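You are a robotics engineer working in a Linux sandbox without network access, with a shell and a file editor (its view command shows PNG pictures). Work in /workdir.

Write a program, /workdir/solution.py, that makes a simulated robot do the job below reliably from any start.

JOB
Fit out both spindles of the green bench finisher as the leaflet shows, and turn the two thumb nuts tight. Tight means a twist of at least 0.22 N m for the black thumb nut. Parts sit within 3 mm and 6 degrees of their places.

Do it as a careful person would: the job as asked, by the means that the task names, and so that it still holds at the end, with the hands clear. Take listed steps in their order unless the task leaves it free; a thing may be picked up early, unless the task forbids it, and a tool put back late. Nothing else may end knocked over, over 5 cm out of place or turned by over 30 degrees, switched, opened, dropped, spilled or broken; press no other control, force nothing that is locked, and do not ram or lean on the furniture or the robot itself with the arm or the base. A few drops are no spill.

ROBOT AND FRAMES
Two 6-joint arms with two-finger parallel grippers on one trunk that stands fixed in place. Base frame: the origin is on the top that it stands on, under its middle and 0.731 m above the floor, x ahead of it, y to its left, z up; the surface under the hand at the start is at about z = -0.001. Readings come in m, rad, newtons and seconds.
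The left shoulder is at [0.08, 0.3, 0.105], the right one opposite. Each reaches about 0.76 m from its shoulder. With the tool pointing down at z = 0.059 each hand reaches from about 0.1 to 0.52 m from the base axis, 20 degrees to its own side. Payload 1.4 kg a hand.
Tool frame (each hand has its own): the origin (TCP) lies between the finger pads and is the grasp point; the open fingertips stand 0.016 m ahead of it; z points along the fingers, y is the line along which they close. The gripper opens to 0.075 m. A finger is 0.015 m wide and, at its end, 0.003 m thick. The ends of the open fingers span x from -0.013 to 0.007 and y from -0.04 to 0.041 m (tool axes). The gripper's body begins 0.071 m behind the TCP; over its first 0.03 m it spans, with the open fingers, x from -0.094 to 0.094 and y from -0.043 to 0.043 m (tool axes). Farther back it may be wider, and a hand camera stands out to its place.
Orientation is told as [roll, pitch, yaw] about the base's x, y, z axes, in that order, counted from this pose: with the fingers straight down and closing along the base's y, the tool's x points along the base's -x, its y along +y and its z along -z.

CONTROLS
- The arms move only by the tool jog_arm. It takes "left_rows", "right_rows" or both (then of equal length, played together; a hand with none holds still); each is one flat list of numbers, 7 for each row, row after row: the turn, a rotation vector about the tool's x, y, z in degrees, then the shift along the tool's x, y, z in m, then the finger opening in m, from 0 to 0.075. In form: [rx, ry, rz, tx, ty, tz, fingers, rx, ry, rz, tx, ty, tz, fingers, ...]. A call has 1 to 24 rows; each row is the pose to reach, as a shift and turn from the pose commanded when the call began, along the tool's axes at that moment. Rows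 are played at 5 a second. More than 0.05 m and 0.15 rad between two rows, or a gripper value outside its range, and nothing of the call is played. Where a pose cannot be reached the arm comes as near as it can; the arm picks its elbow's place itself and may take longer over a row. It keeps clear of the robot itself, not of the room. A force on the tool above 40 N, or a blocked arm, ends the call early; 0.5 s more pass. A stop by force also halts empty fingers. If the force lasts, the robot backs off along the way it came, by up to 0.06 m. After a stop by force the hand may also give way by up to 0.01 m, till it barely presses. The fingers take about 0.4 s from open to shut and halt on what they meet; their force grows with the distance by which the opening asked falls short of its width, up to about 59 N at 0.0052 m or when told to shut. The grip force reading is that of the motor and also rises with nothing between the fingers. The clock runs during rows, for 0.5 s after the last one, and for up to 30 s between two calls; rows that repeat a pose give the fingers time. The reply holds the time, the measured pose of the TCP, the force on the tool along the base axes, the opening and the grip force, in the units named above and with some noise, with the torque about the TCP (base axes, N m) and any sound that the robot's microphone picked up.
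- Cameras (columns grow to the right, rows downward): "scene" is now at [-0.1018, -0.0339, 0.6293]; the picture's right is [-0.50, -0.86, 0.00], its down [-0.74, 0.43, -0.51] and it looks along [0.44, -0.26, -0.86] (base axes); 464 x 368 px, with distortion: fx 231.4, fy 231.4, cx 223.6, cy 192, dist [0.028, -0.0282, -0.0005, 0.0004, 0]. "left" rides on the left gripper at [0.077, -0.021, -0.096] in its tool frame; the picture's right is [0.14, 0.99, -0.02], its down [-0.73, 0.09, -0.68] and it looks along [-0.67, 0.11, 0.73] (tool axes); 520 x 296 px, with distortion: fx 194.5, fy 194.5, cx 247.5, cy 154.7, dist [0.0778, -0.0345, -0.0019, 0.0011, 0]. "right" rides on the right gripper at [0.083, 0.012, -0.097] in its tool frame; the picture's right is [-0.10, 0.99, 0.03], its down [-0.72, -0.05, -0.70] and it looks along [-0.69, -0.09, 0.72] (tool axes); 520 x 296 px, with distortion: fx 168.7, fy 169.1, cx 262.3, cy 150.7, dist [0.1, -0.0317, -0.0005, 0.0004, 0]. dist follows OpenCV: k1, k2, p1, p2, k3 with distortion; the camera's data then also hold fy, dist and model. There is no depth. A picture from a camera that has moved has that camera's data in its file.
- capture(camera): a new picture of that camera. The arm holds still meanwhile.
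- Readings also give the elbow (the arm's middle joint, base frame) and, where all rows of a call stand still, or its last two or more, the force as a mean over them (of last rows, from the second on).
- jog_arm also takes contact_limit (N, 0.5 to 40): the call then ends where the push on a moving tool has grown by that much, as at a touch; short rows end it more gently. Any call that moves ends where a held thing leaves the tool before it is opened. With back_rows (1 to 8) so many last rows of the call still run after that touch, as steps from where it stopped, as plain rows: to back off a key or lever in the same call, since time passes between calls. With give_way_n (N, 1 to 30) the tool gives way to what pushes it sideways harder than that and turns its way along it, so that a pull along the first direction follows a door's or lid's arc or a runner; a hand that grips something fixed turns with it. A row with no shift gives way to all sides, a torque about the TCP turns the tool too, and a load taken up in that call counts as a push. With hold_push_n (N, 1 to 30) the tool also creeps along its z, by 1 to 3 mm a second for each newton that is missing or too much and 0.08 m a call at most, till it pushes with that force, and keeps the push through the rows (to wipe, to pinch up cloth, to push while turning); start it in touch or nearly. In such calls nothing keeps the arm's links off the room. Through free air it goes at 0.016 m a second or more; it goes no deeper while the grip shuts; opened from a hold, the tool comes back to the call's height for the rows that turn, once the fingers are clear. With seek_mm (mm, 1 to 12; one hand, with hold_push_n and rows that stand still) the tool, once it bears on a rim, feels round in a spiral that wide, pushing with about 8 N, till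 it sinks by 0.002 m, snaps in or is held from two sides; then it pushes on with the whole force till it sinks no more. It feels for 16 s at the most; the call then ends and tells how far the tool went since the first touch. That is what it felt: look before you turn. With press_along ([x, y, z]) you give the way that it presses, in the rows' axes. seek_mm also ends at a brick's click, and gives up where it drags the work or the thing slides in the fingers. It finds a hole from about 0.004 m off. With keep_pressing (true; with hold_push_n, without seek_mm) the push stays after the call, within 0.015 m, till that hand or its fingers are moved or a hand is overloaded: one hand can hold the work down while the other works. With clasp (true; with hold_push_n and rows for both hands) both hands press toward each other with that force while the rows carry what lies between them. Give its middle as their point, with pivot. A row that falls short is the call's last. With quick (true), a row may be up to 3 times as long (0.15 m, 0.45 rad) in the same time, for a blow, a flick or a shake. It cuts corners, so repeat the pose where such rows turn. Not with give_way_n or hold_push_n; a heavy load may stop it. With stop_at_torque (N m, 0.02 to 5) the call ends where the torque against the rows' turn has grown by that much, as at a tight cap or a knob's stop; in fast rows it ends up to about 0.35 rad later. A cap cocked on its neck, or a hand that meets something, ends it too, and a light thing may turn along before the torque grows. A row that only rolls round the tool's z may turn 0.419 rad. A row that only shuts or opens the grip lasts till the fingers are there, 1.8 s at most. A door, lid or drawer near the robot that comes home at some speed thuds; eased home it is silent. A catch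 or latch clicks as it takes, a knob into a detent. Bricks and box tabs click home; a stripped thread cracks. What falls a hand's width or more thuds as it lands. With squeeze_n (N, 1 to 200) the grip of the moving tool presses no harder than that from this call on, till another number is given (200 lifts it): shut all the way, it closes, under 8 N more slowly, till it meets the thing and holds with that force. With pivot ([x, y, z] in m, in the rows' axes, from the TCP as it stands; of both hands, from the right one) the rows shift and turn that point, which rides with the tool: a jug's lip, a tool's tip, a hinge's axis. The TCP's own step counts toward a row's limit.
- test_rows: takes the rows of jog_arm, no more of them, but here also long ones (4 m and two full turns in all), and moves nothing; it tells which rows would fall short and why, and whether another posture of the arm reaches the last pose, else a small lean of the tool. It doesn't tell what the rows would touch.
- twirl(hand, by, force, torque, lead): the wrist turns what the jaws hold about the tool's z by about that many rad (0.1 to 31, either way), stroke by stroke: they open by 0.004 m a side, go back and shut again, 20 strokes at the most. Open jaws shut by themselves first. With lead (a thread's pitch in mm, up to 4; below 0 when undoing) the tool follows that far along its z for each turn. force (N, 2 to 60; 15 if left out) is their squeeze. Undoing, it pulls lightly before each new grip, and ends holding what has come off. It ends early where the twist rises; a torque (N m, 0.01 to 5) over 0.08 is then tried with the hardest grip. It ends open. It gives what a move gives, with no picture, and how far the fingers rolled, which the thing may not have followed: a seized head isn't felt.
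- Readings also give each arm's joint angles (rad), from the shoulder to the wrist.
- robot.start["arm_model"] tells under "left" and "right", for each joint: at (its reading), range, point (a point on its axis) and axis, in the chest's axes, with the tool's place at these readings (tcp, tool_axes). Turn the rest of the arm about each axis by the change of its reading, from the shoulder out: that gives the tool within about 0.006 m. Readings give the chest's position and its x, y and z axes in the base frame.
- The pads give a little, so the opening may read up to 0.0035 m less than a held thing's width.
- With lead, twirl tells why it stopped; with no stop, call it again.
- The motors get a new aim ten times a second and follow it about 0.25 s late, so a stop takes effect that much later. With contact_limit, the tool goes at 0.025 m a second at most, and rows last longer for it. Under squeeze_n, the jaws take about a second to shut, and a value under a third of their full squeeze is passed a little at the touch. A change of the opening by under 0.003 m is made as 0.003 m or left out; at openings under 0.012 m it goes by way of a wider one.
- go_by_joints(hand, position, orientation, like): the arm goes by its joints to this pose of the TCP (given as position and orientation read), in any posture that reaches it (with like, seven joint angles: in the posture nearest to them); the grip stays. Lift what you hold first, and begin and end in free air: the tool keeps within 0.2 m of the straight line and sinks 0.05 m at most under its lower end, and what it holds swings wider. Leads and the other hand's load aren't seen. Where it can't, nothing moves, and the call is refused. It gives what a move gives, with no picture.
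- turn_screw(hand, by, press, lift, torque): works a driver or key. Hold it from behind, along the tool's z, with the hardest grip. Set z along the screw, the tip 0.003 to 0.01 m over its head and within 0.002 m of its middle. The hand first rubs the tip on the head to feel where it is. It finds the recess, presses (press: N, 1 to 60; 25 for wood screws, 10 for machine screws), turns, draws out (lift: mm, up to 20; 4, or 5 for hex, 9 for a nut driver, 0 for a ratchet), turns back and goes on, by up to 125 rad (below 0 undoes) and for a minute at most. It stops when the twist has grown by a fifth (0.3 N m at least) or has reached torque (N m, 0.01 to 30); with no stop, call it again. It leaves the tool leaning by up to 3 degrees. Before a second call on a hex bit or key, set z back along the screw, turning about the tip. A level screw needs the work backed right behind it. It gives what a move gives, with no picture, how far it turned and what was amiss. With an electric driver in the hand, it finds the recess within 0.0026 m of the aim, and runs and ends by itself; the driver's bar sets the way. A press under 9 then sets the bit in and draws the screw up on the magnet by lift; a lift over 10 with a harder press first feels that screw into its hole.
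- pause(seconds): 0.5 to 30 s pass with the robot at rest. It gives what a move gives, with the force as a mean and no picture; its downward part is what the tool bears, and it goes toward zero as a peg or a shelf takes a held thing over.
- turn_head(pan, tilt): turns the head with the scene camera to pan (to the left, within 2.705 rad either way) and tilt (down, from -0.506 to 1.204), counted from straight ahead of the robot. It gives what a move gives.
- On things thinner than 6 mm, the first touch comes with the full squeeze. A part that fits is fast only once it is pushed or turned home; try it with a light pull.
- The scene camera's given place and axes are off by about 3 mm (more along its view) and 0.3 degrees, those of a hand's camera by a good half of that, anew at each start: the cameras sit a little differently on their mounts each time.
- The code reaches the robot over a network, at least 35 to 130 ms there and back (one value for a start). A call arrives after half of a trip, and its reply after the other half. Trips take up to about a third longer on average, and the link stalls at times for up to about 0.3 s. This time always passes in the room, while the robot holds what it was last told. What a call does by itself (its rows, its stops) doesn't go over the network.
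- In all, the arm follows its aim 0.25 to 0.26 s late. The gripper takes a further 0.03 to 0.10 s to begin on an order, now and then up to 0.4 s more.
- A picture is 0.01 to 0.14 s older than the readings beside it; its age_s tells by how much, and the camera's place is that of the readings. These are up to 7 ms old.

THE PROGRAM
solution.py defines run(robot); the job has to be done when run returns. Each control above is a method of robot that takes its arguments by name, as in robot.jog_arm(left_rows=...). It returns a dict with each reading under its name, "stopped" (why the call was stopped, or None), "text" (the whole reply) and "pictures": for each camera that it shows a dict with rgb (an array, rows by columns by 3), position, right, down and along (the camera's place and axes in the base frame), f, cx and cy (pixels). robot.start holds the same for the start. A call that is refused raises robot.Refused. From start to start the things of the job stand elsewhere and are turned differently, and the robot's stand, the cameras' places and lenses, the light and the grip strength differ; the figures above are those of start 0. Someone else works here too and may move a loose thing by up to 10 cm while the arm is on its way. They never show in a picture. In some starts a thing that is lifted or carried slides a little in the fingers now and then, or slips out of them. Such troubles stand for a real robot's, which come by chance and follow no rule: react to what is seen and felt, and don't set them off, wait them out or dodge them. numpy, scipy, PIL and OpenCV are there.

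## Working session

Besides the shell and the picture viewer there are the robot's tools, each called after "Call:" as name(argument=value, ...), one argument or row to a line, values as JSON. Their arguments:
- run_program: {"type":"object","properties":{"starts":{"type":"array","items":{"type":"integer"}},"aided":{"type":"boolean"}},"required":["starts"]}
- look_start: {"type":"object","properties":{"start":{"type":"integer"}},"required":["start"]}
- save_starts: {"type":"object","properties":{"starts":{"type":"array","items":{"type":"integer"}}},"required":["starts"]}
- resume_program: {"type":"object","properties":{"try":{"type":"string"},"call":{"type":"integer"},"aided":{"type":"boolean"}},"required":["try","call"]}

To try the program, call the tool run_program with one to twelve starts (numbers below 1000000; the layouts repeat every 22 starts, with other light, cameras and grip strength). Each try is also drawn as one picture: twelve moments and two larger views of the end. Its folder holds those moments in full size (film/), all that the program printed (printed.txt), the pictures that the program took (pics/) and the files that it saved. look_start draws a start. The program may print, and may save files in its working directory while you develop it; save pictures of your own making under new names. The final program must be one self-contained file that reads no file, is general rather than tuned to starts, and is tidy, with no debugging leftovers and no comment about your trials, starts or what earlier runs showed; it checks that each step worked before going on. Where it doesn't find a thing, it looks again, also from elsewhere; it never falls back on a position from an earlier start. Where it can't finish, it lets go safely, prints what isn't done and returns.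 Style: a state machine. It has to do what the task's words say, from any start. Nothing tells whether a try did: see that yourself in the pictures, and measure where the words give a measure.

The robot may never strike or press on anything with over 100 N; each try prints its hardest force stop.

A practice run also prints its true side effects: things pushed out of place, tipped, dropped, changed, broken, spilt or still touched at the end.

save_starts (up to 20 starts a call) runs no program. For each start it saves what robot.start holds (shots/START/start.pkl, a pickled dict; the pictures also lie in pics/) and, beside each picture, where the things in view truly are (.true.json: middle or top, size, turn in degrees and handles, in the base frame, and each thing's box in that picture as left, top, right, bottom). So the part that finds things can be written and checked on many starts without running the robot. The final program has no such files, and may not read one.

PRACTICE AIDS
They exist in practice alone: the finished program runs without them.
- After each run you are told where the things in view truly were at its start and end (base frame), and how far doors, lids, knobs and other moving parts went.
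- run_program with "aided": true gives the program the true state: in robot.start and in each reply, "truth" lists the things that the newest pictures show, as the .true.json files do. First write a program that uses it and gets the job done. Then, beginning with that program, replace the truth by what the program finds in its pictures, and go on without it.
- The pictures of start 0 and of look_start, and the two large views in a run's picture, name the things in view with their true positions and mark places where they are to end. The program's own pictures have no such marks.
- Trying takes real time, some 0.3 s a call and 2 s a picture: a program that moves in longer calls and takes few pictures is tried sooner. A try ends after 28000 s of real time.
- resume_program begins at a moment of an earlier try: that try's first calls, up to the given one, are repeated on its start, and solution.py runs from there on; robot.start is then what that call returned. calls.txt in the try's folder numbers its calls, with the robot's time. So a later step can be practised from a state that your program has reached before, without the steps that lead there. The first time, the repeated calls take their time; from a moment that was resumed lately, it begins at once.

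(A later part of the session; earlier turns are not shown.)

```bash
cd /workdir && cat src/d_arm.py
```

```text
# ---------------------------------------------------------------- moving an arm

WIDE = 0.075
AMPLE = 0.03
SHOULDER = 1
LEVERS = np.array([0.45, 0.45, 0.4, 0.33, 0.33, 0.3])


class Load(namedtuple("Load", "kind top axis")):
    """A part in the fingers, with the middle of its top face and its upward axis in tool axes."""

    @property
    def lean(self):
        return np.arctan2(-self.axis[0], -self.axis[2])


class Trouble(Exception):
    """A step did not work as planned."""


class Arm:
    """Drives one soft arm by its joint angles, making up for the joints' friction."""

    FRICTION = np.array([0.006, 0.021, 0.018, 0.024, 0.018, 0.017])

    def __init__(self, robot, hand):
        self.robot, self.hand = robot, hand
        self.rig = Rig(robot.start, hand)
        self.chain = self.rig.chain
        self.q = self.aim = self.chain.inverse(*read_pose(robot.start, hand))
        self.opening, self.width = WIDE, robot.start[hand + "_width"]
        self.sense = np.zeros(6)
        self.rest = self.chain.posture([0.3 if hand == "left" else -0.1, 0.19, 0.26, 0, 0.5, 0])
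        self.load = None
        self.twist = 0.0
        self.aim_known, self.surveyed = True, False

    def pose(self):
        return self.rig.pose(self.q, self.sense)

    def place_of(self, point, q=None):
        position, turn = self.rig.pose(self.q if q is None else q, self.sense)
        return position + turn @ point

    def reach(self, point, place, turn):
        """The angles that bring a point in tool axes to a place, with these tool axes."""
        return self.rig.angles(place - apply(turn, point), turn)

    def azimuth(self, place):
        return np.arctan2(place[1] - self.chain.base[1], place[0] - self.chain.base[0])

    def play(self, aims, opening=None, **options):
        """Commands these joint angles one after the other; returns why the robot stopped, if it did."""
        if np.isnan(aims).any():
            raise Trouble(f"the {self.hand} arm is too short")
        self.opening = self.opening if opening is None else float(np.clip(opening, 0, WIDE))
        aims = np.vstack([self.aim, np.clip(aims, self.chain.low + 0.004, self.chain.high - 0.004)])
        position, turn = self.chain.forward(aims)
        pieces = np.maximum(norm(np.diff(position, axis=0), axis=1) / 0.046,
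                            norm(rotvec(turn[1:] @ turn[:-1].transpose(0, 2, 1)), axis=1) / 0.14).astype(int) + 2
        aims = np.vstack([np.linspace(a, b, count)[1:] for a, b, count in zip(aims, aims[1:], pieces)])
        for first in range(0, len(aims), 24):
            rows = aims[first:first + 24]
            (origin, axes), (position, turn) = self.chain.forward(self.aim), self.chain.forward(rows)
            numbers = np.column_stack([np.degrees(rotvec(axes.T @ turn)), (position - origin) @ axes,
                                       np.full(len(rows), self.opening)])
            reply = self.robot.jog_arm(**{self.hand + "_rows": numbers.ravel().tolist()}, **options)
            q = self.chain.inverse(*read_pose(reply, self.hand))
            far = np.ptp(np.vstack([self.aim, rows]), axis=0) > 4 * self.FRICTION
            self.sense = np.clip(np.where(far, rows[-1] - q, self.sense * 0.003 + q - self.q) / 0.003, -1, 1)
            self.q, self.width = q, reply[self.hand + "_width"]
            self.twist = reply[self.hand + "_wrist_torque"][2]
            self.aim = rows[-1]
            if reply["stopped"] or "out of reach" in reply["text"]:
                self.aim, self.aim_known = q, False
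                return reply["stopped"] or "short of its aim"
        return None

    def renew_aim(self):
        """After a stop the commanded pose is only roughly known: commands the present one anew, if there is room."""
        if not self.aim_known:
            position, turn = self.chain.forward(self.q)
            with contextlib.suppress(self.robot.Refused):
                reply = self.robot.go_by_joints(hand=self.hand, position=position.tolist(),
                                                orientation=Rotation.from_matrix(turn @ DOWN).as_euler("xyz").tolist())
                self.aim, self.aim_known = self.q, not reply["stopped"]
                self.q = self.chain.inverse(*read_pose(reply, self.hand))

    def leading(self, path):
        """The commands that drag the joints along a path against their friction."""
        aims, aim, expected = [], self.aim, self.q
        for q in path:
            moving = np.abs(q - expected) > 0.002
            aim = np.where(moving, q + np.sign(q - expected) * self.FRICTION, aim)
            expected = np.where(moving, q, expected)
            aims.append(aim)
        return aims

    def command(self, aims, opening=None):
        stopped = self.play(aims, opening)
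        if stopped:
            raise Trouble(f"the {self.hand} arm was {stopped}")

    def follow(self, path, opening=None):
        self.command(self.leading([*path, path[-1]]), opening)

    def lift(self, height):
        """Raises the hand straight up from wherever it is, leaning it outward as far as its wrist needs."""
        position, turn = self.chain.forward(self.q)
        path = [self.q]
        while position[2] < height:
            position = position + UP * 0.01
            q = self.chain.inverse(position, turn)
            while q[3] > self.chain.high[3] - 0.04:
                tip = rot(2, q[0]) @ rot(1, -0.01) @ rot(2, -q[0])
                pivot = np.array([*position[:2], max(0.19, position[2])])
                position, turn = pivot + tip @ (position - pivot), tip @ turn
                q = self.chain.inverse(position, turn)
            path.append(q)
        self.follow(path)

    def nudge(self, change, least):
        """Moves the joints a little; a joint that sticks is pulled harder at each try."""
        way = np.sign(change) * (np.abs(change) > least)
        pull = np.clip((self.aim - self.q) * way, 0.8 * self.FRICTION, 3 * self.FRICTION)
        if way.any():
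            self.command([np.where(way, self.q + way * pull + change, self.aim)] * 2)

    def settle(self, goal, within=0.002, tries=5):
        """Corrects the joints in free air until the tool is where the angles `goal` put it."""
        for _ in range(tries):
            if norm(self.chain.forward(goal)[0] - self.chain.forward(self.q)[0]) < within and np.abs(goal - self.q).max() < 0.02:
                break
            self.nudge(0.8 * (goal - self.q), [0.002, 0.004, 0.004, 0.006, 0.006, 0.01])

    def rates(self, point):
        """How fast a point in tool axes moves with each joint."""
        return (self.place_of(point, self.q + 1e-4 * np.eye(6)) - self.place_of(point)) / 1e-4

    def landing(self, point, level):
        """The angles at which a point in tool axes meets a nearby level when the shoulder alone moves."""
        return self.q + np.eye(6)[SHOULDER] * (level - self.place_of(point)[2]) / self.rates(point)[SHOULDER, 2]

    def dip(self, point, level):
        """Brings a point in tool axes to a nearby level by the shoulder alone, while friction holds the other joints."""
        rows = int(abs(level - self.place_of(point)[2]) / 0.003) + 2
        self.follow(np.linspace(self.q, self.landing(point, level), rows)[1:])

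    def take_aim(self, point, target, within=0.0005):
        """Swings the wrist until a point in tool axes will land on `target`."""
        for _ in range(6):
            if norm(self.place_of(point, self.landing(point, target[2])) - target) < within:
                break
            change = np.zeros(6)
            change[3:5] = np.linalg.solve(self.rates(point)[[3, 4, SHOULDER]].T, target - self.place_of(point))[:2]
            self.nudge(np.clip(0.7 * change, -0.04, 0.04), 2.5 * within)

    def grip(self, opening, **options):
        return self.play([self.aim] * 3, opening, **options)


class Planner:
    """Keeps an arm, and what it holds, clear of everything on the bench."""

    def __init__(self, bench, arms):
        self.bench, self.arms = bench, arms
        self.random = np.random.default_rng(0)

    def obstacles(self, arm, but_parts=(), but_side=None):
        """All that one arm has to keep clear of while the other one rests."""
        bench = self.bench
        found = [bench.body(), bench.leaflet, bench.rack, bench.clutter, *bench.bounds(),
                 Post(UP * 0.12, 0.058), Post(UP * 0.75, 0.035)]
        for other in self.arms.values():
            found.append(Box(other.chain.base * [1, 1, 0], np.eye(3), np.array([0.043, 0.112, 0.018])))
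            if other is not arm:
                found += [Post(point + UP * 0.06, 0.08) for point in other.chain.skeleton(other.rest)[0]]
        for side in {0, 1} - {but_side}:
            found += bench.stack(side) + [Post(bench.spindle(side), 0.008)]
        for part in bench.loose():
            if part not in but_parts:
                found += bench.shape(part.kind, bench.top(part))
        return found

    def hand_spheres(self, arm, opening, load):
        """Spheres (x, y, z, radius) in tool axes that cover the gripper, its camera and its load."""
        lens = arm.rig.eye - 0.012 * arm.rig.eye_axes[:, 2]
        points = gripper_clouds(opening)
        if load:
            rim = unit(np.cross(load.axis, spokes(16))) * self.bench.scale
            points += [load.top + rim * load.kind.radius - load.axis * load.kind.height * self.bench.scale * share
                       for share in (0.4, 1.0)]
        return np.vstack([np.pad(np.vstack(points), ((0, 0), (0, 1))), [[*lens, 0.021]],
                          np.linspace([-0.01, 0, -0.12, 0.009], [lens[0], lens[1], -0.12, 0.009], 7),
                          np.linspace([-0.08, -0.02, -0.1, 0.016], [-0.08, 0.02, -0.1, 0.016], 3),
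                          np.linspace([-0.044, 0, -0.11, 0.034], [-0.044, 0, -0.18, 0.034], 4)])

    @staticmethod
    def link_spheres(arm, q):
        """Middles of spheres of radius 0.04 along the upper arm, the forearm and the wrist's motor."""
        points, _ = arm.chain.skeleton(q)
        outward = (rot(2, q[..., 0]) @ rot(1, q[..., 1:4].sum(axis=-1)))[..., 0] * -0.07
        points[..., 4, :] = points[..., 3, :] + outward
        share = np.linspace(0.2, 1, 5)[:, None]
        return (points[..., :-1, None, :] * (1 - share) + points[..., 1:, None, :] * share).reshape(q.shape[:-1] + (20, 3))

    def clearance(self, arm, q, obstacles, opening=None, load=None):
        """For each row of joint angles, the least gap to the obstacles, counted up to AMPLE."""
        spheres = self.hand_spheres(arm, arm.width if opening is None else opening, load)
        position, turn = arm.rig.pose(q)
        hand = position[:, None] + spheres[:, :3] @ turn.transpose(0, 2, 1)
        points = np.concatenate([hand, self.link_spheres(arm, q)[:, 2:]], axis=1)
        radii = np.pad(spheres[:, 3], (0, 18), constant_values=0.04)
        may_touch = np.pad(np.clip(spheres[:, 2] + 0.02, 0, 0.02), (0, 18))
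        gaps = np.minimum(points[..., 2] - self.bench.table + may_touch - radii, AMPLE)
        low = points[..., 2] - radii < self.bench.table + 0.045 + AMPLE
        low_points, low_radii = points[low], np.broadcast_to(radii, low.shape)[low]
        for obstacle in obstacles:
            near = obstacle.distance(points[:, ::-3]).min(axis=1) < AMPLE + 0.08
            if isinstance(obstacle, Post) and obstacle.top[2] < self.bench.table + 0.045 and near.any():
                gaps[low] = np.minimum(gaps[low], obstacle.distance(low_points) - low_radii)
            else:
                gaps[near] = np.minimum(gaps[near], obstacle.distance(points[near]) - radii)
        return np.minimum(gaps.min(axis=1), self.own_clearance(arm, q))

    def own_clearance(self, arm, q):
        """The gap between the open hand and the space round its own foot and upper arm that the robot keeps it from."""
        spheres = self.hand_spheres(arm, WIDE, None)
        joints, turn = arm.chain.skeleton(q)
        hand = joints[:, 4:] + spheres[:, :3] @ turn.transpose(0, 2, 1)
        foot = Box(arm.chain.base * [1, 1, 0], np.eye(3), np.array([0.04, 0.108, 0.066])).distance(hand)
        upper, reach = unit(joints[:, 1:2] - joints[:, :1]), hand - joints[:, :1]
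        beside = norm(reach - upper * np.maximum(np.sum(reach * upper, axis=2, keepdims=True), 0), axis=2) - 0.046
        return np.min(np.minimum(foot, beside) - spheres[:, 3], axis=1)

    def level_ways(self, arm, goal):
        """Ways within the joints' ranges on which a load stays level, the shortest and lowest first."""
        first, last, count = arm.chain.polar(arm.q), arm.chain.polar(goal), 1500
        shares = np.sort(np.clip(self.random.uniform(-0.5, 1.5, (count, 3, 3)), 0, 1), axis=1)[..., [0, 0, 1, 2, 0, 0]]
        detours = self.random.normal([0, -0.01, 0.04, 0, 0, 0], [0.25, 0.06, 0.04, 0.2, 0, 0], (count, 3, 6))
        vias = shares * (last - first) + detours * np.linspace(0, 1, count)[:, None, None]
        corners = first + np.concatenate([0 * vias[:, :1], vias, 0 * vias[:, :1] + last - first], axis=1)
        polar = np.linspace(corners[:, :-1], corners[:, 1:], 8, axis=2).reshape(count, -1, 6)
        ways = arm.chain.posture(polar)
        slack = arm.chain.slack(ways)
        good = slack.min(axis=1) >= min(0.02, slack[0, 0], slack[0, -1]) - 0.005
        cost = np.sum(norm(np.diff(ways[good], axis=1) * LEVERS, axis=2) * (0.15 + polar[good, 1:, 2]), axis=1)
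        return ways[good][np.argsort(cost)[:400]]

    def any_ways(self, arm, goal):
        """Ways by the joints, with ever wider detours."""
        shares = np.sort(np.clip(self.random.uniform(-0.4, 1.4, (200, 2, 1)), 0.03, 0.97), axis=1)
        detours = self.random.normal([0, -0.5, -0.1, 0.1, 0, 0], [0.15, 0.3, 0.3, 0.3, 0.2, 0.3], (200, 2, 6))
        vias = arm.q + shares * (goal - arm.q) + detours * np.minimum(np.arange(200) / 30, 1)[:, None, None]
        vias = np.clip(vias, arm.chain.low + 0.03, arm.chain.high - 0.03)
        return [np.vstack([arm.q, pair, goal]) for pair in vias if pair[:, 1].min() > -0.75]

    def route(self, arm, goal, opening):
        """Joint angles, row by row, that lead freely to `goal`, slower where there is little room."""
        obstacles = self.obstacles(arm)
        ends = self.clearance(arm, np.array([arm.q, goal]), obstacles, opening, arm.load) - 0.003
        for ways, margin in itertools.product([self.level_ways, self.any_ways][not arm.load:], (0.022, 0.012)):
            for corners in ways(arm, goal):
                lengths = np.cumsum(norm(np.diff(corners, axis=0, prepend=corners[:1]) * LEVERS, axis=1) + 1e-6)
                along = np.linspace(0, lengths[-1], int(lengths[-1] / 0.015) + 3)
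                path = resample(corners, lengths, along)
                wanted = np.minimum(margin, np.minimum(ends[0] + 0.08 * along, ends[1] + 0.08 * along[::-1]))
                if (self.clearance(arm, path[::5], obstacles, opening, arm.load) >= wanted[::5]).all():
                    room = self.clearance(arm, path, obstacles, opening, arm.load)
                    if (room >= wanted).all():
                        pace = np.clip(2 * ndimage.minimum_filter1d(room, 5), 0.012, 0.032 if arm.load else 0.045)
                        rows = np.cumsum(np.diff(along, prepend=0) / pace)
                        return resample(path, rows, np.linspace(0, rows[-1], int(rows[-1]) + 2)[1:])
        raise Trouble("no free way for the arm")

    def travel(self, arm, goal, opening=None):
        arm.renew_aim()
        arm.follow(self.route(arm, goal, opening), opening)
```

```bash
cd /workdir && sed -n 1,330p src/e_job.py
```

```text
# ---------------------------------------------------------------- planning grasps

# `way` points from the part to where the hand comes from; `room` is the least gap to other things on that way.
Grasp = namedtuple("Grasp", "merit room arm part lean turn way opening")
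APPROACH = np.array([0.0, 0.012, 0.025, 0.04, 0.055, 0.07])
ALL_LEANS = np.arange(-0.25, 0.91, 0.05)


def pinch(lean):
    """The point between the fingertips, in tool axes, through which a held part's axis runs."""
    return np.multiply.outer(lean, [0.006, 0.0, 0.0]) + [0.0005, 0.0, 0.012]


def pinch_depth(kind, scale):
    """How far under a part's top the fingertips hold it."""
    return min(kind.wall * scale - 0.0058, 0.5 * kind.wall * scale)


class Strategist:
    """Decides which part to take, how to hold it, and where to leave it on the way."""

    def __init__(self, bench, arms, planner):
        self.bench, self.arms, self.planner = bench, arms, planner
        self.fitter = arms["right"]
        self.tried = []

    def grasp_path(self, grasp, top, distances):
        """Joint angles at these distances along the grasp's way from a part whose top lies at `top`."""
        point = top - UP * pinch_depth(grasp.part.kind, self.bench.scale)
        return grasp.arm.reach(pinch(grasp.lean), point + np.multiply.outer(distances, grasp.way), grasp.turn)

    def plan_grasp(self, arm, part, leans, obstacles=None, roll=0.0):
        """The best grasp of a part with one of these leans, with the wrist rolled near to `roll` if there is a choice."""
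        obstacles = obstacles or self.planner.obstacles(arm, [part])
        heading, lean, slant = lattice(np.arange(0, 2 * np.pi, 0.07), leans, [0, 1]).reshape(-1, 3).T
        turn, top = attitude(heading, lean), self.bench.top(part)
        way = np.where(slant[:, None], -turn[..., 2], UP)
        opening = min(WIDE, 2 * part.kind.grip * self.bench.scale + 0.013)
        q = self.grasp_path(Grasp(0, 0, arm, part, lean, turn, way, opening), top, APPROACH)
        cost = 0.0004 * (np.abs(q[0, :, 4]) + np.abs(q[0, :, 5] - roll)) + 0.006 * np.maximum(lean - 0.5, 0)
        for tried in self.tried:
            if tried.part is part and tried.arm is arm:
                cost += 0.006 * np.exp(-np.sum((turn - tried.turn) ** 2, axis=(1, 2)) / 0.3)
        good = np.flatnonzero(((arm.chain.slack(q) > 0.05) & (q[..., 2] > 0.2)).all(axis=0) & (lean > slant - 0.7))
        if not len(good):
            return Grasp(-1.0, -1.0, arm, part, *[None] * 4)
        room = self.planner.clearance(arm, q[0, good], obstacles, opening)
        good = good[np.argsort(cost[good] - np.minimum(room, 0.02))[:60]]
        room = self.planner.clearance(arm, q[:, good].reshape(-1, 6), obstacles, opening).reshape(len(q), -1)
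        least = room.min(axis=0)
        merit = np.minimum(least, 0.008) + 0.2 * np.minimum(least, 0.02) + 0.05 * room.mean(axis=0) - cost[good]
        best = good[merit.argmax()]
        return Grasp(merit.max(), least[merit.argmax()], arm, part, lean[best], turn[best], way[best], opening)

    def plan_shift(self, part, depth=2):
        """The grasp with which to move a part to a better place, or first another part that is in its way."""
        grasp = self.plan_grasp(self.fitter, part, ALL_LEANS)
        if grasp.room < 0.005 or grasp.lean > 0.72:
            grasp = max(grasp, self.plan_grasp(self.arms["left"], part, ALL_LEANS), key=lambda g: g.merit)
        if grasp.room > 0.005 or not depth:
            return grasp
        arm, bench, planner = grasp.arm, self.bench, self.planner
        free = self.plan_grasp(arm, part, ALL_LEANS, planner.obstacles(arm, bench.parts))
        if free.room < grasp.room + 0.001:
            return grasp
        path = self.grasp_path(free, bench.top(part), APPROACH)
        blocker = min((other for other in bench.loose() if other is not part), key=lambda other: planner.clearance(
            arm, path, bench.shape(other.kind, bench.top(other)), free.opening).min())
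        return max(grasp, self.plan_shift(blocker, depth - 1), key=lambda g: g.merit)

    def plan_fetch(self, parts, side):
        """The grasp that takes one of these like parts straight to a spindle, or else a shift that prepares for it."""
        lean, roll = self.carrying_pose(parts[0].kind, side)
        grasp = max((self.plan_grasp(self.fitter, part, [lean], roll=roll) for part in parts), key=lambda g: g.merit)
        return grasp if grasp.room > 0.005 and grasp.merit > 0.003 else max(map(self.plan_shift, parts), key=lambda g: g.merit)

    def hemmed_in(self):
        """The parts behind the finisher that are harder to get at once the spindles are full."""
        bench, arm, found = self.bench, self.fitter, []
        now = self.planner.obstacles(arm, bench.parts)
        later = now + [post for side in (0, 1) for post in bench.stack(side, [k for k, s in STEPS if s == side])]
        for part in bench.loose():
            if part.pose[0] > bench.finisher.pose[0]:
                room = self.plan_grasp(arm, part, ALL_LEANS[::2], later).room
                if room < 0.006 and self.plan_grasp(arm, part, ALL_LEANS[::2], now).room > room + 0.001:
                    found.append(part)
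        return found

    def free_spot(self, arm, kind, lean):
        """The grasp with which this arm can leave its load where the fitting arm can take it for a spindle."""
        bench = self.bench
        places = lattice(np.arange(0.12, 0.46, 0.015), np.arange(-0.62, 0.16, 0.015), [bench.table]).reshape(-1, 3)
        room = np.min([obstacle.distance(places) for obstacle in self.planner.obstacles(self.fitter)], axis=0) - kind.radius
        room = np.minimum(room, bench.rack.distance(places) - 0.09)
        merit = np.minimum(room, 0.05) - 0.02 * norm(places - arm.pose()[0], axis=1)
        merit -= 0.3 * np.maximum(np.abs(norm((places - self.fitter.chain.base)[:, :2], axis=1) - 0.3) - 0.1, 0)
        carrying = min(self.carrying_pose(kind, side)[0] for side in {side for wanted, side in STEPS if wanted == kind})
        spots = []
        for place in places[np.argsort(-merit + (room < 0.012))[:60:3]]:
            part = Part(place)
            part.vote([(kind, place, 2.0)])
            grasp = self.plan_grasp(arm, part, [lean])
            spots.append((min(grasp.room, self.plan_grasp(self.fitter, part, [carrying]).room - 0.004), grasp))
            if spots[-1][0] > 0.006:
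                break
        grasp = max(spots, key=lambda spot: spot[0])[1]
        if grasp.room < -0.005:
            raise Trouble(f"there is no free place for the {kind.name}")
        return grasp

    def work_heights(self, kind, side):
        """The highest, middle and lowest height of the fingertips over the spindle's tip while they put a part on."""
        bench = self.bench
        below = kind.height * bench.scale - pinch_depth(kind, bench.scale)
        return np.linspace(HOVER + below, max(bench.seat(side)[2] - bench.spindle(side)[2] + below, -0.12), 3)

    def spindle_turn(self, kind, side, lean):
        """The tool's best axes for putting a part on a spindle, their margin, and the wrist's roll."""
        arm, planner = self.fitter, self.planner
        turns = attitude(np.arange(0, 2 * np.pi, 0.05), lean)
        q = arm.reach(pinch(lean), self.bench.spindle(side) + UP * self.work_heights(kind, side)[:, None, None], turns)
        slack = arm.chain.slack(q).min(axis=0)
        good = slack >= min(slack.max(), 0.03)
        room = planner.clearance(arm, np.nan_to_num(q[:, good].reshape(-1, 6)), planner.obstacles(arm, but_side=side), WIDE)
        margin = np.minimum(8 * room.reshape(3, -1).min(axis=0), slack[good])
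        return turns[good][margin.argmax()], margin.max(), q[0, good][margin.argmax(), 5]

    def carrying_pose(self, kind, side):
        """The least backward lean at which the wrist can lift a part over a spindle, and the wrist's roll there."""
        for lean in np.arange(-0.38, -0.66, -0.03):
            _, margin, roll = self.spindle_turn(kind, side, lean)
            if margin > 0.06:
                break
        return lean, roll


# ---------------------------------------------------------------- the job

# Views for the survey, in the terms of Chain.posture, with the azimuth counted from the finisher's.
TOURS = {"right": ((-0.5, 0.22, 0.25, -2.5, -0.65), (0.2, 0.21, 0.24, -2.5, -0.65), (0.9, 0.25, 0.25, -2.4, -0.6),
                   (0.65, 0.42, 0.25, -2.2, -0.6), (0.15, 0.41, 0.265, -2.2, -0.65), (-0.25, 0.41, 0.265, -2.2, -0.65),
                   (0.0, 0.2, 0.22, 0.0, 0.35), (0.7, 0.3, 0.15, 1.2, 0.1), (0.6, 0.42, 0.25, 2.2, -0.6),
                   (-0.1, 0.4, 0.265, 2.2, -0.65), (-0.55, 0.41, 0.25, 2.2, -0.6), (-0.7, 0.24, 0.2, 2.3, -0.5)),
         "left": ((-0.1, 0.3, 0.25, 2.3, -0.6), (0.2, 0.4, 0.25, 2.2, -0.6), (0.1, 0.36, 0.17, 0.0, 0.2),
                  (-0.1, 0.36, 0.25, -2.3, -0.6), (0.35, 0.42, 0.25, -2.2, -0.6))}

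SEARCHED = lattice(np.arange(0.02, 0.69, 0.025), np.arange(-0.74, 0.3, 0.025), [0.01]).reshape(-1, 3)

HOVER = 0.014
NUT_LEAN, NUT_PITCH = 0.55, 0.002
TIGHT = 0.42  # N m beyond the joints' friction: nearly twice what is asked, as the reading is rough


class Job:
    """The state machine: each state is a method that returns the next state, or None at the end."""

    def __init__(self, robot):
        self.robot = robot
        self.arms = {hand: Arm(robot, hand) for hand in ("right", "left")}
        self.arm = self.arms["right"]
        self.bench = Bench({"scene": Mast(), **{hand: arm.rig for hand, arm in self.arms.items()}})
        self.planner = Planner(self.bench, self.arms)
        self.strategist = Strategist(self.bench, self.arms, self.planner)
        self.grasp = self.turn = self.tip = self.viewpoint = self.slack_nut = None
        self.to_shift, self.way_out, self.spindle_errors = [], [], defaultdict(list)
        self.felt_on = self.nut_started = False
        self.suspicion = np.ones(len(SEARCHED))
        self.nut_height = 0.012
        self.searches = self.troubles = self.picks = 0

    def run(self):
        state = self.prepare
        while state:
            try:
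                state = state()
            except (Trouble, self.robot.Refused) as trouble:
                state = self.react(state, trouble)

    @property
    def steps_left(self):
        return STEPS[sum(map(len, self.bench.stacks)):]

    # -------- looking round

    def look(self, camera):
        view = View(camera, self.robot.capture(camera=camera)["pictures"][camera])
        view.state = self.bench.rigs[camera].state(view, self.arm.sense)
        self.bench.place(view)
        for arm in self.arms.values():
            position, turn = arm.pose()
            for cloud in gripper_clouds(arm.width):
                view.cover(position + cloud @ turn.T)
            if camera == "scene":
                joints = arm.chain.skeleton(arm.q)[0]
                for ends in zip(joints, joints[1:]):
                    view.cover(np.linspace(*ends, 8)[:, None] + 0.035 * lattice(*[[-1, 1]] * 3).reshape(-1, 3))
        return view

    def prepare(self):
        """Draws both hands back, clear of all that may stand on the table, and finds the finisher."""
        bench = self.bench
        for arm in self.arms.values():
            arm.lift(0.25)
            arm.follow(np.linspace(arm.q, arm.rest, 10))
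        for pan in (-0.45, -0.1, -0.8):
            self.robot.turn_head(pan=pan, tilt=0.95)
            bench.views.append(self.look("scene"))
            if bench.find_finisher():
                break
        else:
            raise Trouble("the finisher is not in sight")
        behind_arm = self.arm.chain.base[1] + 0.06 - bench.finisher.pose[1]
        if behind_arm > 0:
            for azimuth, height, lean in ((-1.3, 0.26, 0.5), (-1.45, 0.12, 0.0)):
                self.arm.follow(np.linspace(self.arm.q, self.arm.chain.posture([azimuth, 0.17, height, 0, lean, 0]), 10))
                bench.views.append(self.look("scene"))
            bench.find_finisher()
        for view in bench.views:
            bench.absorb(view)
        bench.find_surroundings()
        return self.survey

    def survey(self):
        """Looks at the bench from all round, which also tells the errors of the arm's readings."""
        arm, bench, planner = self.arm, self.bench, self.planner
        for azimuth, distance, *rest in TOURS[arm.hand]:
            options = arm.chain.posture([[0.8 * arm.azimuth(bench.finisher.pose) + azimuth + 0.06 * k,
                                          distance - 0.008 * k, *rest, 0] for k in range(7)])
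            good = (planner.clearance(arm, options, planner.obstacles(arm)) > 0.027) & (arm.chain.slack(options) > 0.03)
            if good.any():
                planner.travel(arm, options[good.argmax()])
                bench.absorb(self.look(arm.hand), doubt=0.07)
        if arm is self.strategist.fitter:
            bench.find_finisher()
            bench.find_surroundings()
            bench.review()
            bench.find_surroundings()
            self.to_shift = self.strategist.hemmed_in()
        arm.surveyed = True
        return self.choose

    def lose(self, place):
        """Lets the search for a missing part begin round the place where it was last."""
        self.suspicion = 0.01 + np.exp(-(norm((SEARCHED - place)[:, :2], axis=1) / 0.11) ** 2)

    def search(self):
        """Looks from where the most is seen of the places at which a missing part may lie."""
        self.searches += 1
        if self.searches > 16:
            return self.give_up(f"no {self.steps_left[0][0].name} is to be found")
        self.change_arm(self.strategist.fitter)
        arm, bench, planner = self.arm, self.bench, self.planner
        places = lattice(np.arange(-1.4, 1.5, 0.15), [0.2, 0.28, 0.36, 0.42, 0.48]).reshape(-1, 2)
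        options = arm.chain.posture([[*place, height, way * heading, lean, 0] for place in places for way in (-1, 1)
                                     for height, heading, lean in ((0.26, 2.2, -0.65), (0.16, 2.2, -0.4), (0.14, 1.4, -0.1))])
        options = options[arm.chain.slack(options) > 0.04]
        options = options[planner.clearance(arm, options, planner.obstacles(arm), WIDE) > 0.02]
        arm.grip(WIDE)
        view, sights = self.look(arm.hand), []
        for q in options:
            view.position, view.axes = arm.rig.camera(np.array([q, 0 * q]), arm.rig.errors)
            rays = unit(view.position - SEARCHED)
            lines = SEARCHED + rays * np.arange(0, 0.2, 0.015)[:, None, None]
            hidden = np.min([box.distance(lines) for box in (bench.body(), bench.leaflet, bench.rack)], axis=(0, 1)) < 0.008
            sights.append(view.shows(SEARCHED[:, None] + 0.025 * spokes(4)).all(axis=1) * ~hidden * rays[:, 2] ** 3)
        best = np.argmax(sights @ self.suspicion)
        self.suspicion *= 1 - 0.95 * sights[best] ** 0.5
        planner.travel(arm, options[best])
        bench.absorb(self.look(arm.hand))
        bench.absorb(self.look("scene"))
        return self.choose

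    def choose(self):
        if self.slack_nut is not None:
            return self.run_nut_down
        if not self.steps_left:
            return self.finish
        kind, side = self.steps_left[0]
        self.to_shift = [part for part in self.to_shift if part in self.bench.loose()]
        parts = self.bench.loose(kind)[:sum(wanted == kind for wanted, _ in self.steps_left)]
        if not parts:
            return self.search
        self.grasp = self.strategist.plan_shift(self.to_shift[0]) if self.to_shift else self.strategist.plan_fetch(parts, side)
        DEBUG("plan", self.grasp.part.kind.name, self.grasp.part.pose[:2] * 1e3, self.grasp.arm.hand, self.grasp.lean, self.grasp.room * 1e3)
        if self.grasp.room < -0.01:
            self.grasp.part.present = False
            self.lose(self.bench.top(self.grasp.part))
            raise Trouble(f"the {self.grasp.part.kind.name} is out of reach")
        self.change_arm(self.grasp.arm)
        return self.pick if self.arm.surveyed else self.survey

    def change_arm(self, arm):
        if arm is not self.arm:
            self.planner.travel(self.arm, self.arm.rest)
            self.arm = arm

    # -------- picking up and setting down

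    def spot(self, part):
        """Takes a picture and tells where the part's top lies as seen from here."""
        bench, view = self.bench, self.look(self.arm.hand)
        misses = part.misses
        if unit(view.position - bench.top(part))[2] > 0.65:
            bench.absorb(view)
        bench.mask(view)
        top = bench.top(part)
        seen, score = find_close(view, top, part.kind, bench.scale, 0.01, [0.0])
        if score > 0.65:
            part.misses = 0
        elif part.misses > misses:
            part.present = False
            self.lose(top)
            raise Trouble(f"the {part.kind.name} is not where it was")
        ray = unit(seen - view.position)
        DEBUG("  spot", score, (seen - top) * 1e3)
        return seen + ray * ((top - seen) @ ray) if score > 0.35 else top

    def holds(self):
        kind = self.arm.load.kind
        return -0.004 < 2 * kind.grip * self.bench.scale - self.arm.width < (0.012 if kind in SOFT else 0.0055)

    def check_grip(self):
        if not self.holds():
            raise Trouble(f"the {self.arm.load.kind.name} is not in the fingers")

    def let_go(self):
        self.arm.grip(2 * self.arm.load.kind.grip * self.bench.scale + 0.013)
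        self.arm.load = None

    def back_out(self):
```

```bash
cd /workdir && sed -n 331,640p src/e_job.py
```

```text
        """Takes the hand out of a tight place by the way that was planned for it."""
        arm, way_out, self.way_out = self.arm, self.way_out, []
        rest = [q for q in way_out if arm.rig.pose(q)[0][2] > arm.pose()[0][2]]
        if rest:
            arm.follow(rest)

    def pick(self):
        grasp, arm, part, kind = self.grasp, self.arm, self.grasp.part, self.grasp.part.kind

        def at(distances):
            return self.strategist.grasp_path(grasp, top, distances)

        self.picks += 1
        if self.picks > 60:
            return self.give_up("the parts keep getting away")
        top = self.bench.top(part)
        self.strategist.tried.append(grasp)
        self.planner.travel(arm, at(APPROACH[-1]), min(WIDE, grasp.opening + 2 * max(grasp.room, 0)))
        top = self.spot(part)
        room = self.planner.clearance(arm, at(APPROACH), self.planner.obstacles(arm, [part]), grasp.opening).min()
        if part.kind != kind or room < min(grasp.room, 0.005) - 0.007:
            return self.choose
        self.way_out, near = at(APPROACH), kind.wall + 0.01
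        arm.follow(at(np.linspace(APPROACH[-1], near, 5)), grasp.opening)
        arm.settle(at(near))
        arm.follow(at(np.linspace(near, 0.0, 5)))
        arm.settle(at(0.0), tries=2)
        arm.grip(0.0, squeeze_n=12 if kind == MOP else 18 if kind in SOFT else 35)
        position, turn = arm.pose()
        arm.load = Load(kind, (top - position) @ turn * [1, 0, 1], unit(UP @ turn * [1, 0, 1]))
        DEBUG("  grip", arm.width * 1e3, 2 * kind.grip * self.bench.scale * 1e3, (position - arm.rig.pose(at(0.0))[0]) * 1e3)
        part.present = False
        self.check_grip()
        self.back_out()
        self.check_grip()
        self.searches = 0
        return self.carry if grasp.lean < ALL_LEANS[0] else self.set_down

    def set_down(self):
        arm = self.arm
        grasp = self.strategist.free_spot(arm, arm.load.kind, arm.load.lean)

        def at(distances):
            return arm.reach(arm.load.top, self.bench.top(grasp.part) + np.multiply.outer(distances, grasp.way), grasp.turn)

        self.planner.travel(arm, at(APPROACH[-1]))
        self.check_grip()
        self.way_out = at(APPROACH)
        arm.follow(at([0.055, 0.04, 0.028, 0.018, 0.01, 0.005, 0.001]))
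        arm.settle(at(0.001), tries=2)
        self.check_grip()
        self.let_go()
        self.bench.parts.append(grasp.part)
        self.back_out()
        return self.choose

    # -------- putting a part on its spindle

    def inspect_load(self):
        """Measures where the held part lies in the hand, which holds it level."""
        arm = self.arm
        view, (position, turn) = self.look(arm.hand), arm.pose()
        view.free[:] = 1
        top, score = find_close(view, arm.place_of(arm.load.top), arm.load.kind, self.bench.scale, 0.01,
                                np.arange(-0.01, 0.0061, 0.002))
        DEBUG("  load", score, arm.load.top * 1e3, (top - position) @ turn * 1e3, overlay(self, view, top, [(top, arm.load.kind.face * self.bench.scale)], arm.load.kind.name, 45, 2))
        if score > 0.3:
            arm.load = arm.load._replace(top=(top - position) @ turn)

    def mouth(self):
        """The lower end of the held part's hole, in tool axes."""
        load = self.arm.load
        return load.top - load.axis * load.kind.height * self.bench.scale

    def over_tip(self, heights):
        return self.arm.reach(self.mouth(), self.tip + np.multiply.outer(heights, UP), self.turn)

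    def depth(self):
        return self.tip[2] - self.arm.place_of(self.mouth())[2]

    def lower(self, depth, pace):
        """Lowers the held part along the spindle; tells whether it followed."""
        self.arm.follow(self.over_tip(-np.r_[self.depth():depth:pace, depth]))
        self.check_grip()
        return self.depth() > depth - 0.007

    def held_sideways(self):
        """Whether the spindle keeps the held part from following the hand to the sides."""
        arm, gone = self.arm, []
        middle, turn = arm.place_of(self.mouth()) + UP * 0.001, arm.pose()[1]
        for way in spokes(3):
            arm.follow(arm.reach(self.mouth(), middle + np.outer([0.004, 0.008], way), turn))
            gone.append((arm.place_of(self.mouth()) - middle) @ way)
        arm.follow([arm.reach(self.mouth(), middle, turn)])
        DEBUG("   sideways", np.array(gone) * 1e3)
        return np.mean(gone) < 0.0045

    def carry(self):
        arm, (kind, side) = self.arm, self.steps_left[0]
        self.turn, _, roll = self.strategist.spindle_turn(kind, side, arm.load.lean)
        errors = self.spindle_errors[side, roll > 0][-3:]
        self.tip = self.bench.spindle(side) + np.sum(errors, axis=0) / (len(errors) + 0.5)
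        self.viewpoint, self.felt_on = self.over_tip(HOVER), False
        self.planner.travel(arm, self.viewpoint)
        self.check_grip()
        return self.thread

    def thread(self):
        """Dips the part onto the spindle's tip, each time where the hole most likely is, until it goes on."""
        arm, (kind, side) = self.arm, self.steps_left[0]
        places = self.tip + lattice(*[np.arange(-0.009, 0.0091, 0.0002)] * 2, [0.0])
        odds = (1 + (norm(places - self.tip, axis=2) / 0.0025) ** 2) ** -2.5
        touches = []
        for attempt in range(45):
            if attempt % 5 == 0:
                self.inspect_load()
            target = places.reshape(-1, 3)[ndimage.gaussian_filter(odds, 3).argmax()].copy()
            if touches:
                target[2] = np.median(touches[-5:])
            else:
                arm.settle(self.over_tip(0.007))
            arm.take_aim(self.mouth(), target)
            self.tip = np.array([*arm.place_of(self.mouth(), arm.landing(self.mouth(), target[2]))[:2], self.tip[2]])
            self.way_out = self.over_tip(np.r_[-0.16:HOVER:0.015, HOVER])
            arm.dip(self.mouth(), target[2] - 0.008)
            self.check_grip()
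            reached = arm.place_of(self.mouth())
            DEBUG("   try", *((p - self.bench.spindle(side)) * 1e3 for p in (target, self.tip, reached)), (arm.aim - arm.q)[1] * 1e3, TRUE(self, kind))
            if reached[2] < target[2] - 0.0035 and (self.held_sideways() if kind == NUT else self.lower(0.019, 0.003)):
                self.felt_on = True
                return self.slide_down
            for missed in (self.tip, reached):
                odds *= 1 - 0.65 * np.exp(-(norm((places - missed)[..., :2], axis=2) / 0.0011) ** 4)
            touches.append(reached[2])
            arm.dip(self.mouth(), reached[2] + 0.007)
        raise Trouble(f"the {kind.name} does not go onto its spindle")

    def slide_down(self):
        """Takes the part down to its seat. Where it binds, the hand tilts it this way and that, or lets it slide alone."""
        kind, side = self.steps_left[0]
        deepest = self.depth() + 0.005 if kind == NUT else np.ptp(self.strategist.work_heights(kind, side)) - HOVER
        tilts = [Rotation.from_rotvec(way * 0.07 * unit(self.turn[:, axis] * [1, 1, 0])).as_matrix() @ self.turn
                 for axis in (1, 0) for way in (1, -1)]
        while tilts:
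            depth = min(deepest, self.depth() + 0.03)
            if not self.lower(depth, 0.005 if depth < 0.05 else 0.01) and self.depth() < depth - 0.012:
                DEBUG("   stuck", depth * 1e3, self.depth() * 1e3, TRUE(self, kind))
                self.turn = tilts.pop(0)
            elif depth == deepest:
                break
        self.let_go()
        self.back_out()
        return self.verify

    def verify(self):
        """Looks down the spindle. Two signs of three tell that the part is on it: its feel, its outline, its colour."""
        bench, (kind, side) = self.bench, self.steps_left[0]
        self.planner.travel(self.arm, self.viewpoint)
        view = self.look(self.arm.hand)
        bench.note_table_tone(view)
        top = bench.spindle(side) + UP * 0.011 if kind == NUT else bench.seat(side) + UP * kind.height * bench.scale
        seen, score = find_close(view, top, kind, bench.scale, 0.006, [0.0])
        misfit = min(tone_misfit(face_tone(view, seen, kind, bench.scale) + [shade, 0, 0], kind.top) for shade in (0, 0.25))
        DEBUG("   on", score, misfit, (seen - top) * 1e3, keep('on', view, side, list(bench.stacks[side]), self.tip, top, bench.scale))
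        if sum([self.felt_on, score > 0.33, misfit < 3]) < 2:
            self.lose(top)
            raise Trouble(f"the {kind.name} is not on its spindle")
        if score > 0.45:
            self.spindle_errors[side, self.viewpoint[5] > 0].append(seen - top)
        bench.stacks[side].append(kind)
        if kind == NUT:
            self.slack_nut, self.nut_height, self.nut_started = side, 0.012, False
        return self.choose

    # -------- turning a nut tight

    def at_nut(self, headings, heights=0.0):
        """Joint angles with the fingertips round the slack nut's knob, the hand turned about the spindle."""
        arm, bench = self.arm, self.bench
        knob = bench.seat(self.slack_nut) + UP * (self.nut_height - NUT.height * bench.scale)
        return arm.reach(pinch(NUT_LEAN), knob + np.multiply.outer(heights, UP), attitude(arm.azimuth(knob) + headings, NUT_LEAN))

    def widest_stroke(self):
        """The headings, in the order of a tightening stroke, through which the hand can turn about the nut."""
        arm, planner, headings = self.arm, self.planner, np.linspace(1.2, -1.2, 19)
        q = self.at_nut(headings)
        room = planner.clearance(arm, np.nan_to_num(q), planner.obstacles(arm, but_side=self.slack_nut), 0.05)
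        runs, count = ndimage.label((arm.chain.slack(q) > 0.07) & (room > 0.008))
        if not count:
            raise Trouble("no room to turn the thumb nut")
        return headings[runs == 1 + np.bincount(runs)[1:].argmax()]

    def grip_nut(self, squeeze):
        """Shuts the fingers on the nut's knob; if they meet the wider flange under it, the next grip is set higher."""
        self.arm.grip(0.0, squeeze_n=squeeze)
        excess = self.arm.width - 2 * NUT.grip * self.bench.scale
        if abs(excess) > 0.0055:
            if excess < -0.015 and not self.nut_started:
                self.lose(self.bench.spindle(self.slack_nut))
                self.bench.stacks[self.slack_nut].pop()
                self.slack_nut = None
            raise Trouble("the thumb nut is not between the fingers")
        self.nut_started = True
        if excess > 0.001:
            self.nut_height = min(self.nut_height + 0.002, 0.018)

    def run_nut_down(self):
        """Turns the nut stroke by stroke, in a grip that slips long before the thread could strip, till it is seated."""
        arm, stroke = self.arm, self.widest_stroke()
        opening, middle = 2 * NUT.grip * self.bench.scale + 0.014, np.median(stroke)
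        self.planner.travel(arm, self.at_nut(middle, 0.04), opening)
        self.way_out = self.at_nut(middle, [0.01, 0.025, 0.04])
        arm.follow([*self.at_nut(middle, [0.03, 0.02, 0.01]), *self.at_nut(stroke[stroke >= middle][::-1])])
        twists = []
        for _ in range(int(75 / np.ptp(stroke))):
            arm.settle(self.at_nut(stroke[0]), 0.003)
            self.grip_nut(18)
            path = self.at_nut(stroke, (stroke - stroke[0]) * NUT_PITCH / (2 * np.pi))
            width = arm.width
            stopped = arm.play(arm.leading(path), stop_at_torque=0.2) or arm.width < width - 0.003
            twists.append(arm.twist)
            DEBUG("   stroke", arm.twist * 100, arm.width * 1e3, TRUE(self, NUT), stopped or None)
            arm.grip(opening)
            if stopped or twists[-1] > min(np.median(twists) + 0.13, 0.35):
                arm.renew_aim()
                here = stroke[norm(path - arm.q, axis=1).argmin()]
                arm.follow(self.at_nut(np.linspace(here, min(middle + 0.5, stroke[0]), 12)))
                return self.tighten
            arm.follow(self.at_nut(stroke[::-1]))
        raise Trouble("the thumb nut does not come to its seat")

    def tighten(self):
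        """Turns the seated nut on in small steps, in a hard grip, until the twist is well above what is asked."""
        arm, stroke = self.arm, self.widest_stroke()
        opening, heading = arm.opening, min(np.median(stroke) + 0.5, stroke[0])
        idle = []
        for heading in heading - np.array([0.15, 0.2, 0.25]):
            arm.follow(self.at_nut(np.array([heading + 0.025, heading])))
            idle.append(arm.twist)
        self.grip_nut(50)
        lead, tight = arm.aim - self.at_nut(heading), 0
        for heading in np.arange(heading - 0.035, max(heading - 0.9, stroke[-1]), -0.035):
            arm.command([self.at_nut(heading) + lead] * 2)
            tight = tight + 1 if arm.twist - np.mean(idle) > TIGHT else 0
            DEBUG("   tighten", arm.twist * 100, np.mean(idle) * 100, TRUE(self, NUT))
            if tight == 2:
                break
        arm.play([self.at_nut(heading + 0.04) + lead])
        arm.grip(opening)
        self.way_out = self.at_nut(heading, [0.01, 0.025, 0.04])
        if tight == 2:
            self.slack_nut = None
        self.back_out()
        return self.choose

    # -------- the end, and what goes wrong

    def finish(self):
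        self.planner.travel(self.arm, self.arm.rest, WIDE)
        print("Both spindles are fitted out and both thumb nuts are tight.")

    def react(self, state, trouble):
        print(f"Trouble in {state.__name__}: {trouble}")
        self.troubles += 1
        if state == self.leave:
            return None
        if self.troubles > 20 or not self.bench.rack:
            return self.give_up(trouble)
        return self.recover_at_spindle if state in (self.thread, self.slide_down) else self.recover

    def recover(self):
        """Frees the hand, and lets the search begin where a part has left it."""
        arm = self.arm
        if arm.load:
            arm.grip(arm.opening)
            if not self.holds():
                self.lose(arm.pose()[0])
                self.let_go()
        elif arm.opening == 0:
            arm.grip(max(0.05, arm.width + 0.013))
        arm.renew_aim()
        self.back_out()
        return self.set_down if arm.load else self.choose if arm.surveyed else self.survey

    def recover_at_spindle(self):
        """A part that has left the hand over its spindle may have fallen onto it."""
        self.recover()
        return self.set_down if self.arm.load else self.verify

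    def give_up(self, reason):
        undone = [f"the {kind.name} on the {SIDES[side]} spindle" for kind, side in self.steps_left]
        if self.slack_nut is not None:
            undone.insert(0, f"tightening the {SIDES[self.slack_nut]} thumb nut")
        print(f"Stopped, as {reason}. Not done: {', '.join(undone) or 'drawing the hand back'}.")
        return self.leave

    def leave(self):
        """Lays down what the hand holds and draws it back."""
        if self.bench.rack:
            if self.recover() == self.set_down:
                self.set_down()
            self.planner.travel(self.arm, self.arm.rest)


def run(robot):
    Job(robot).run()
```

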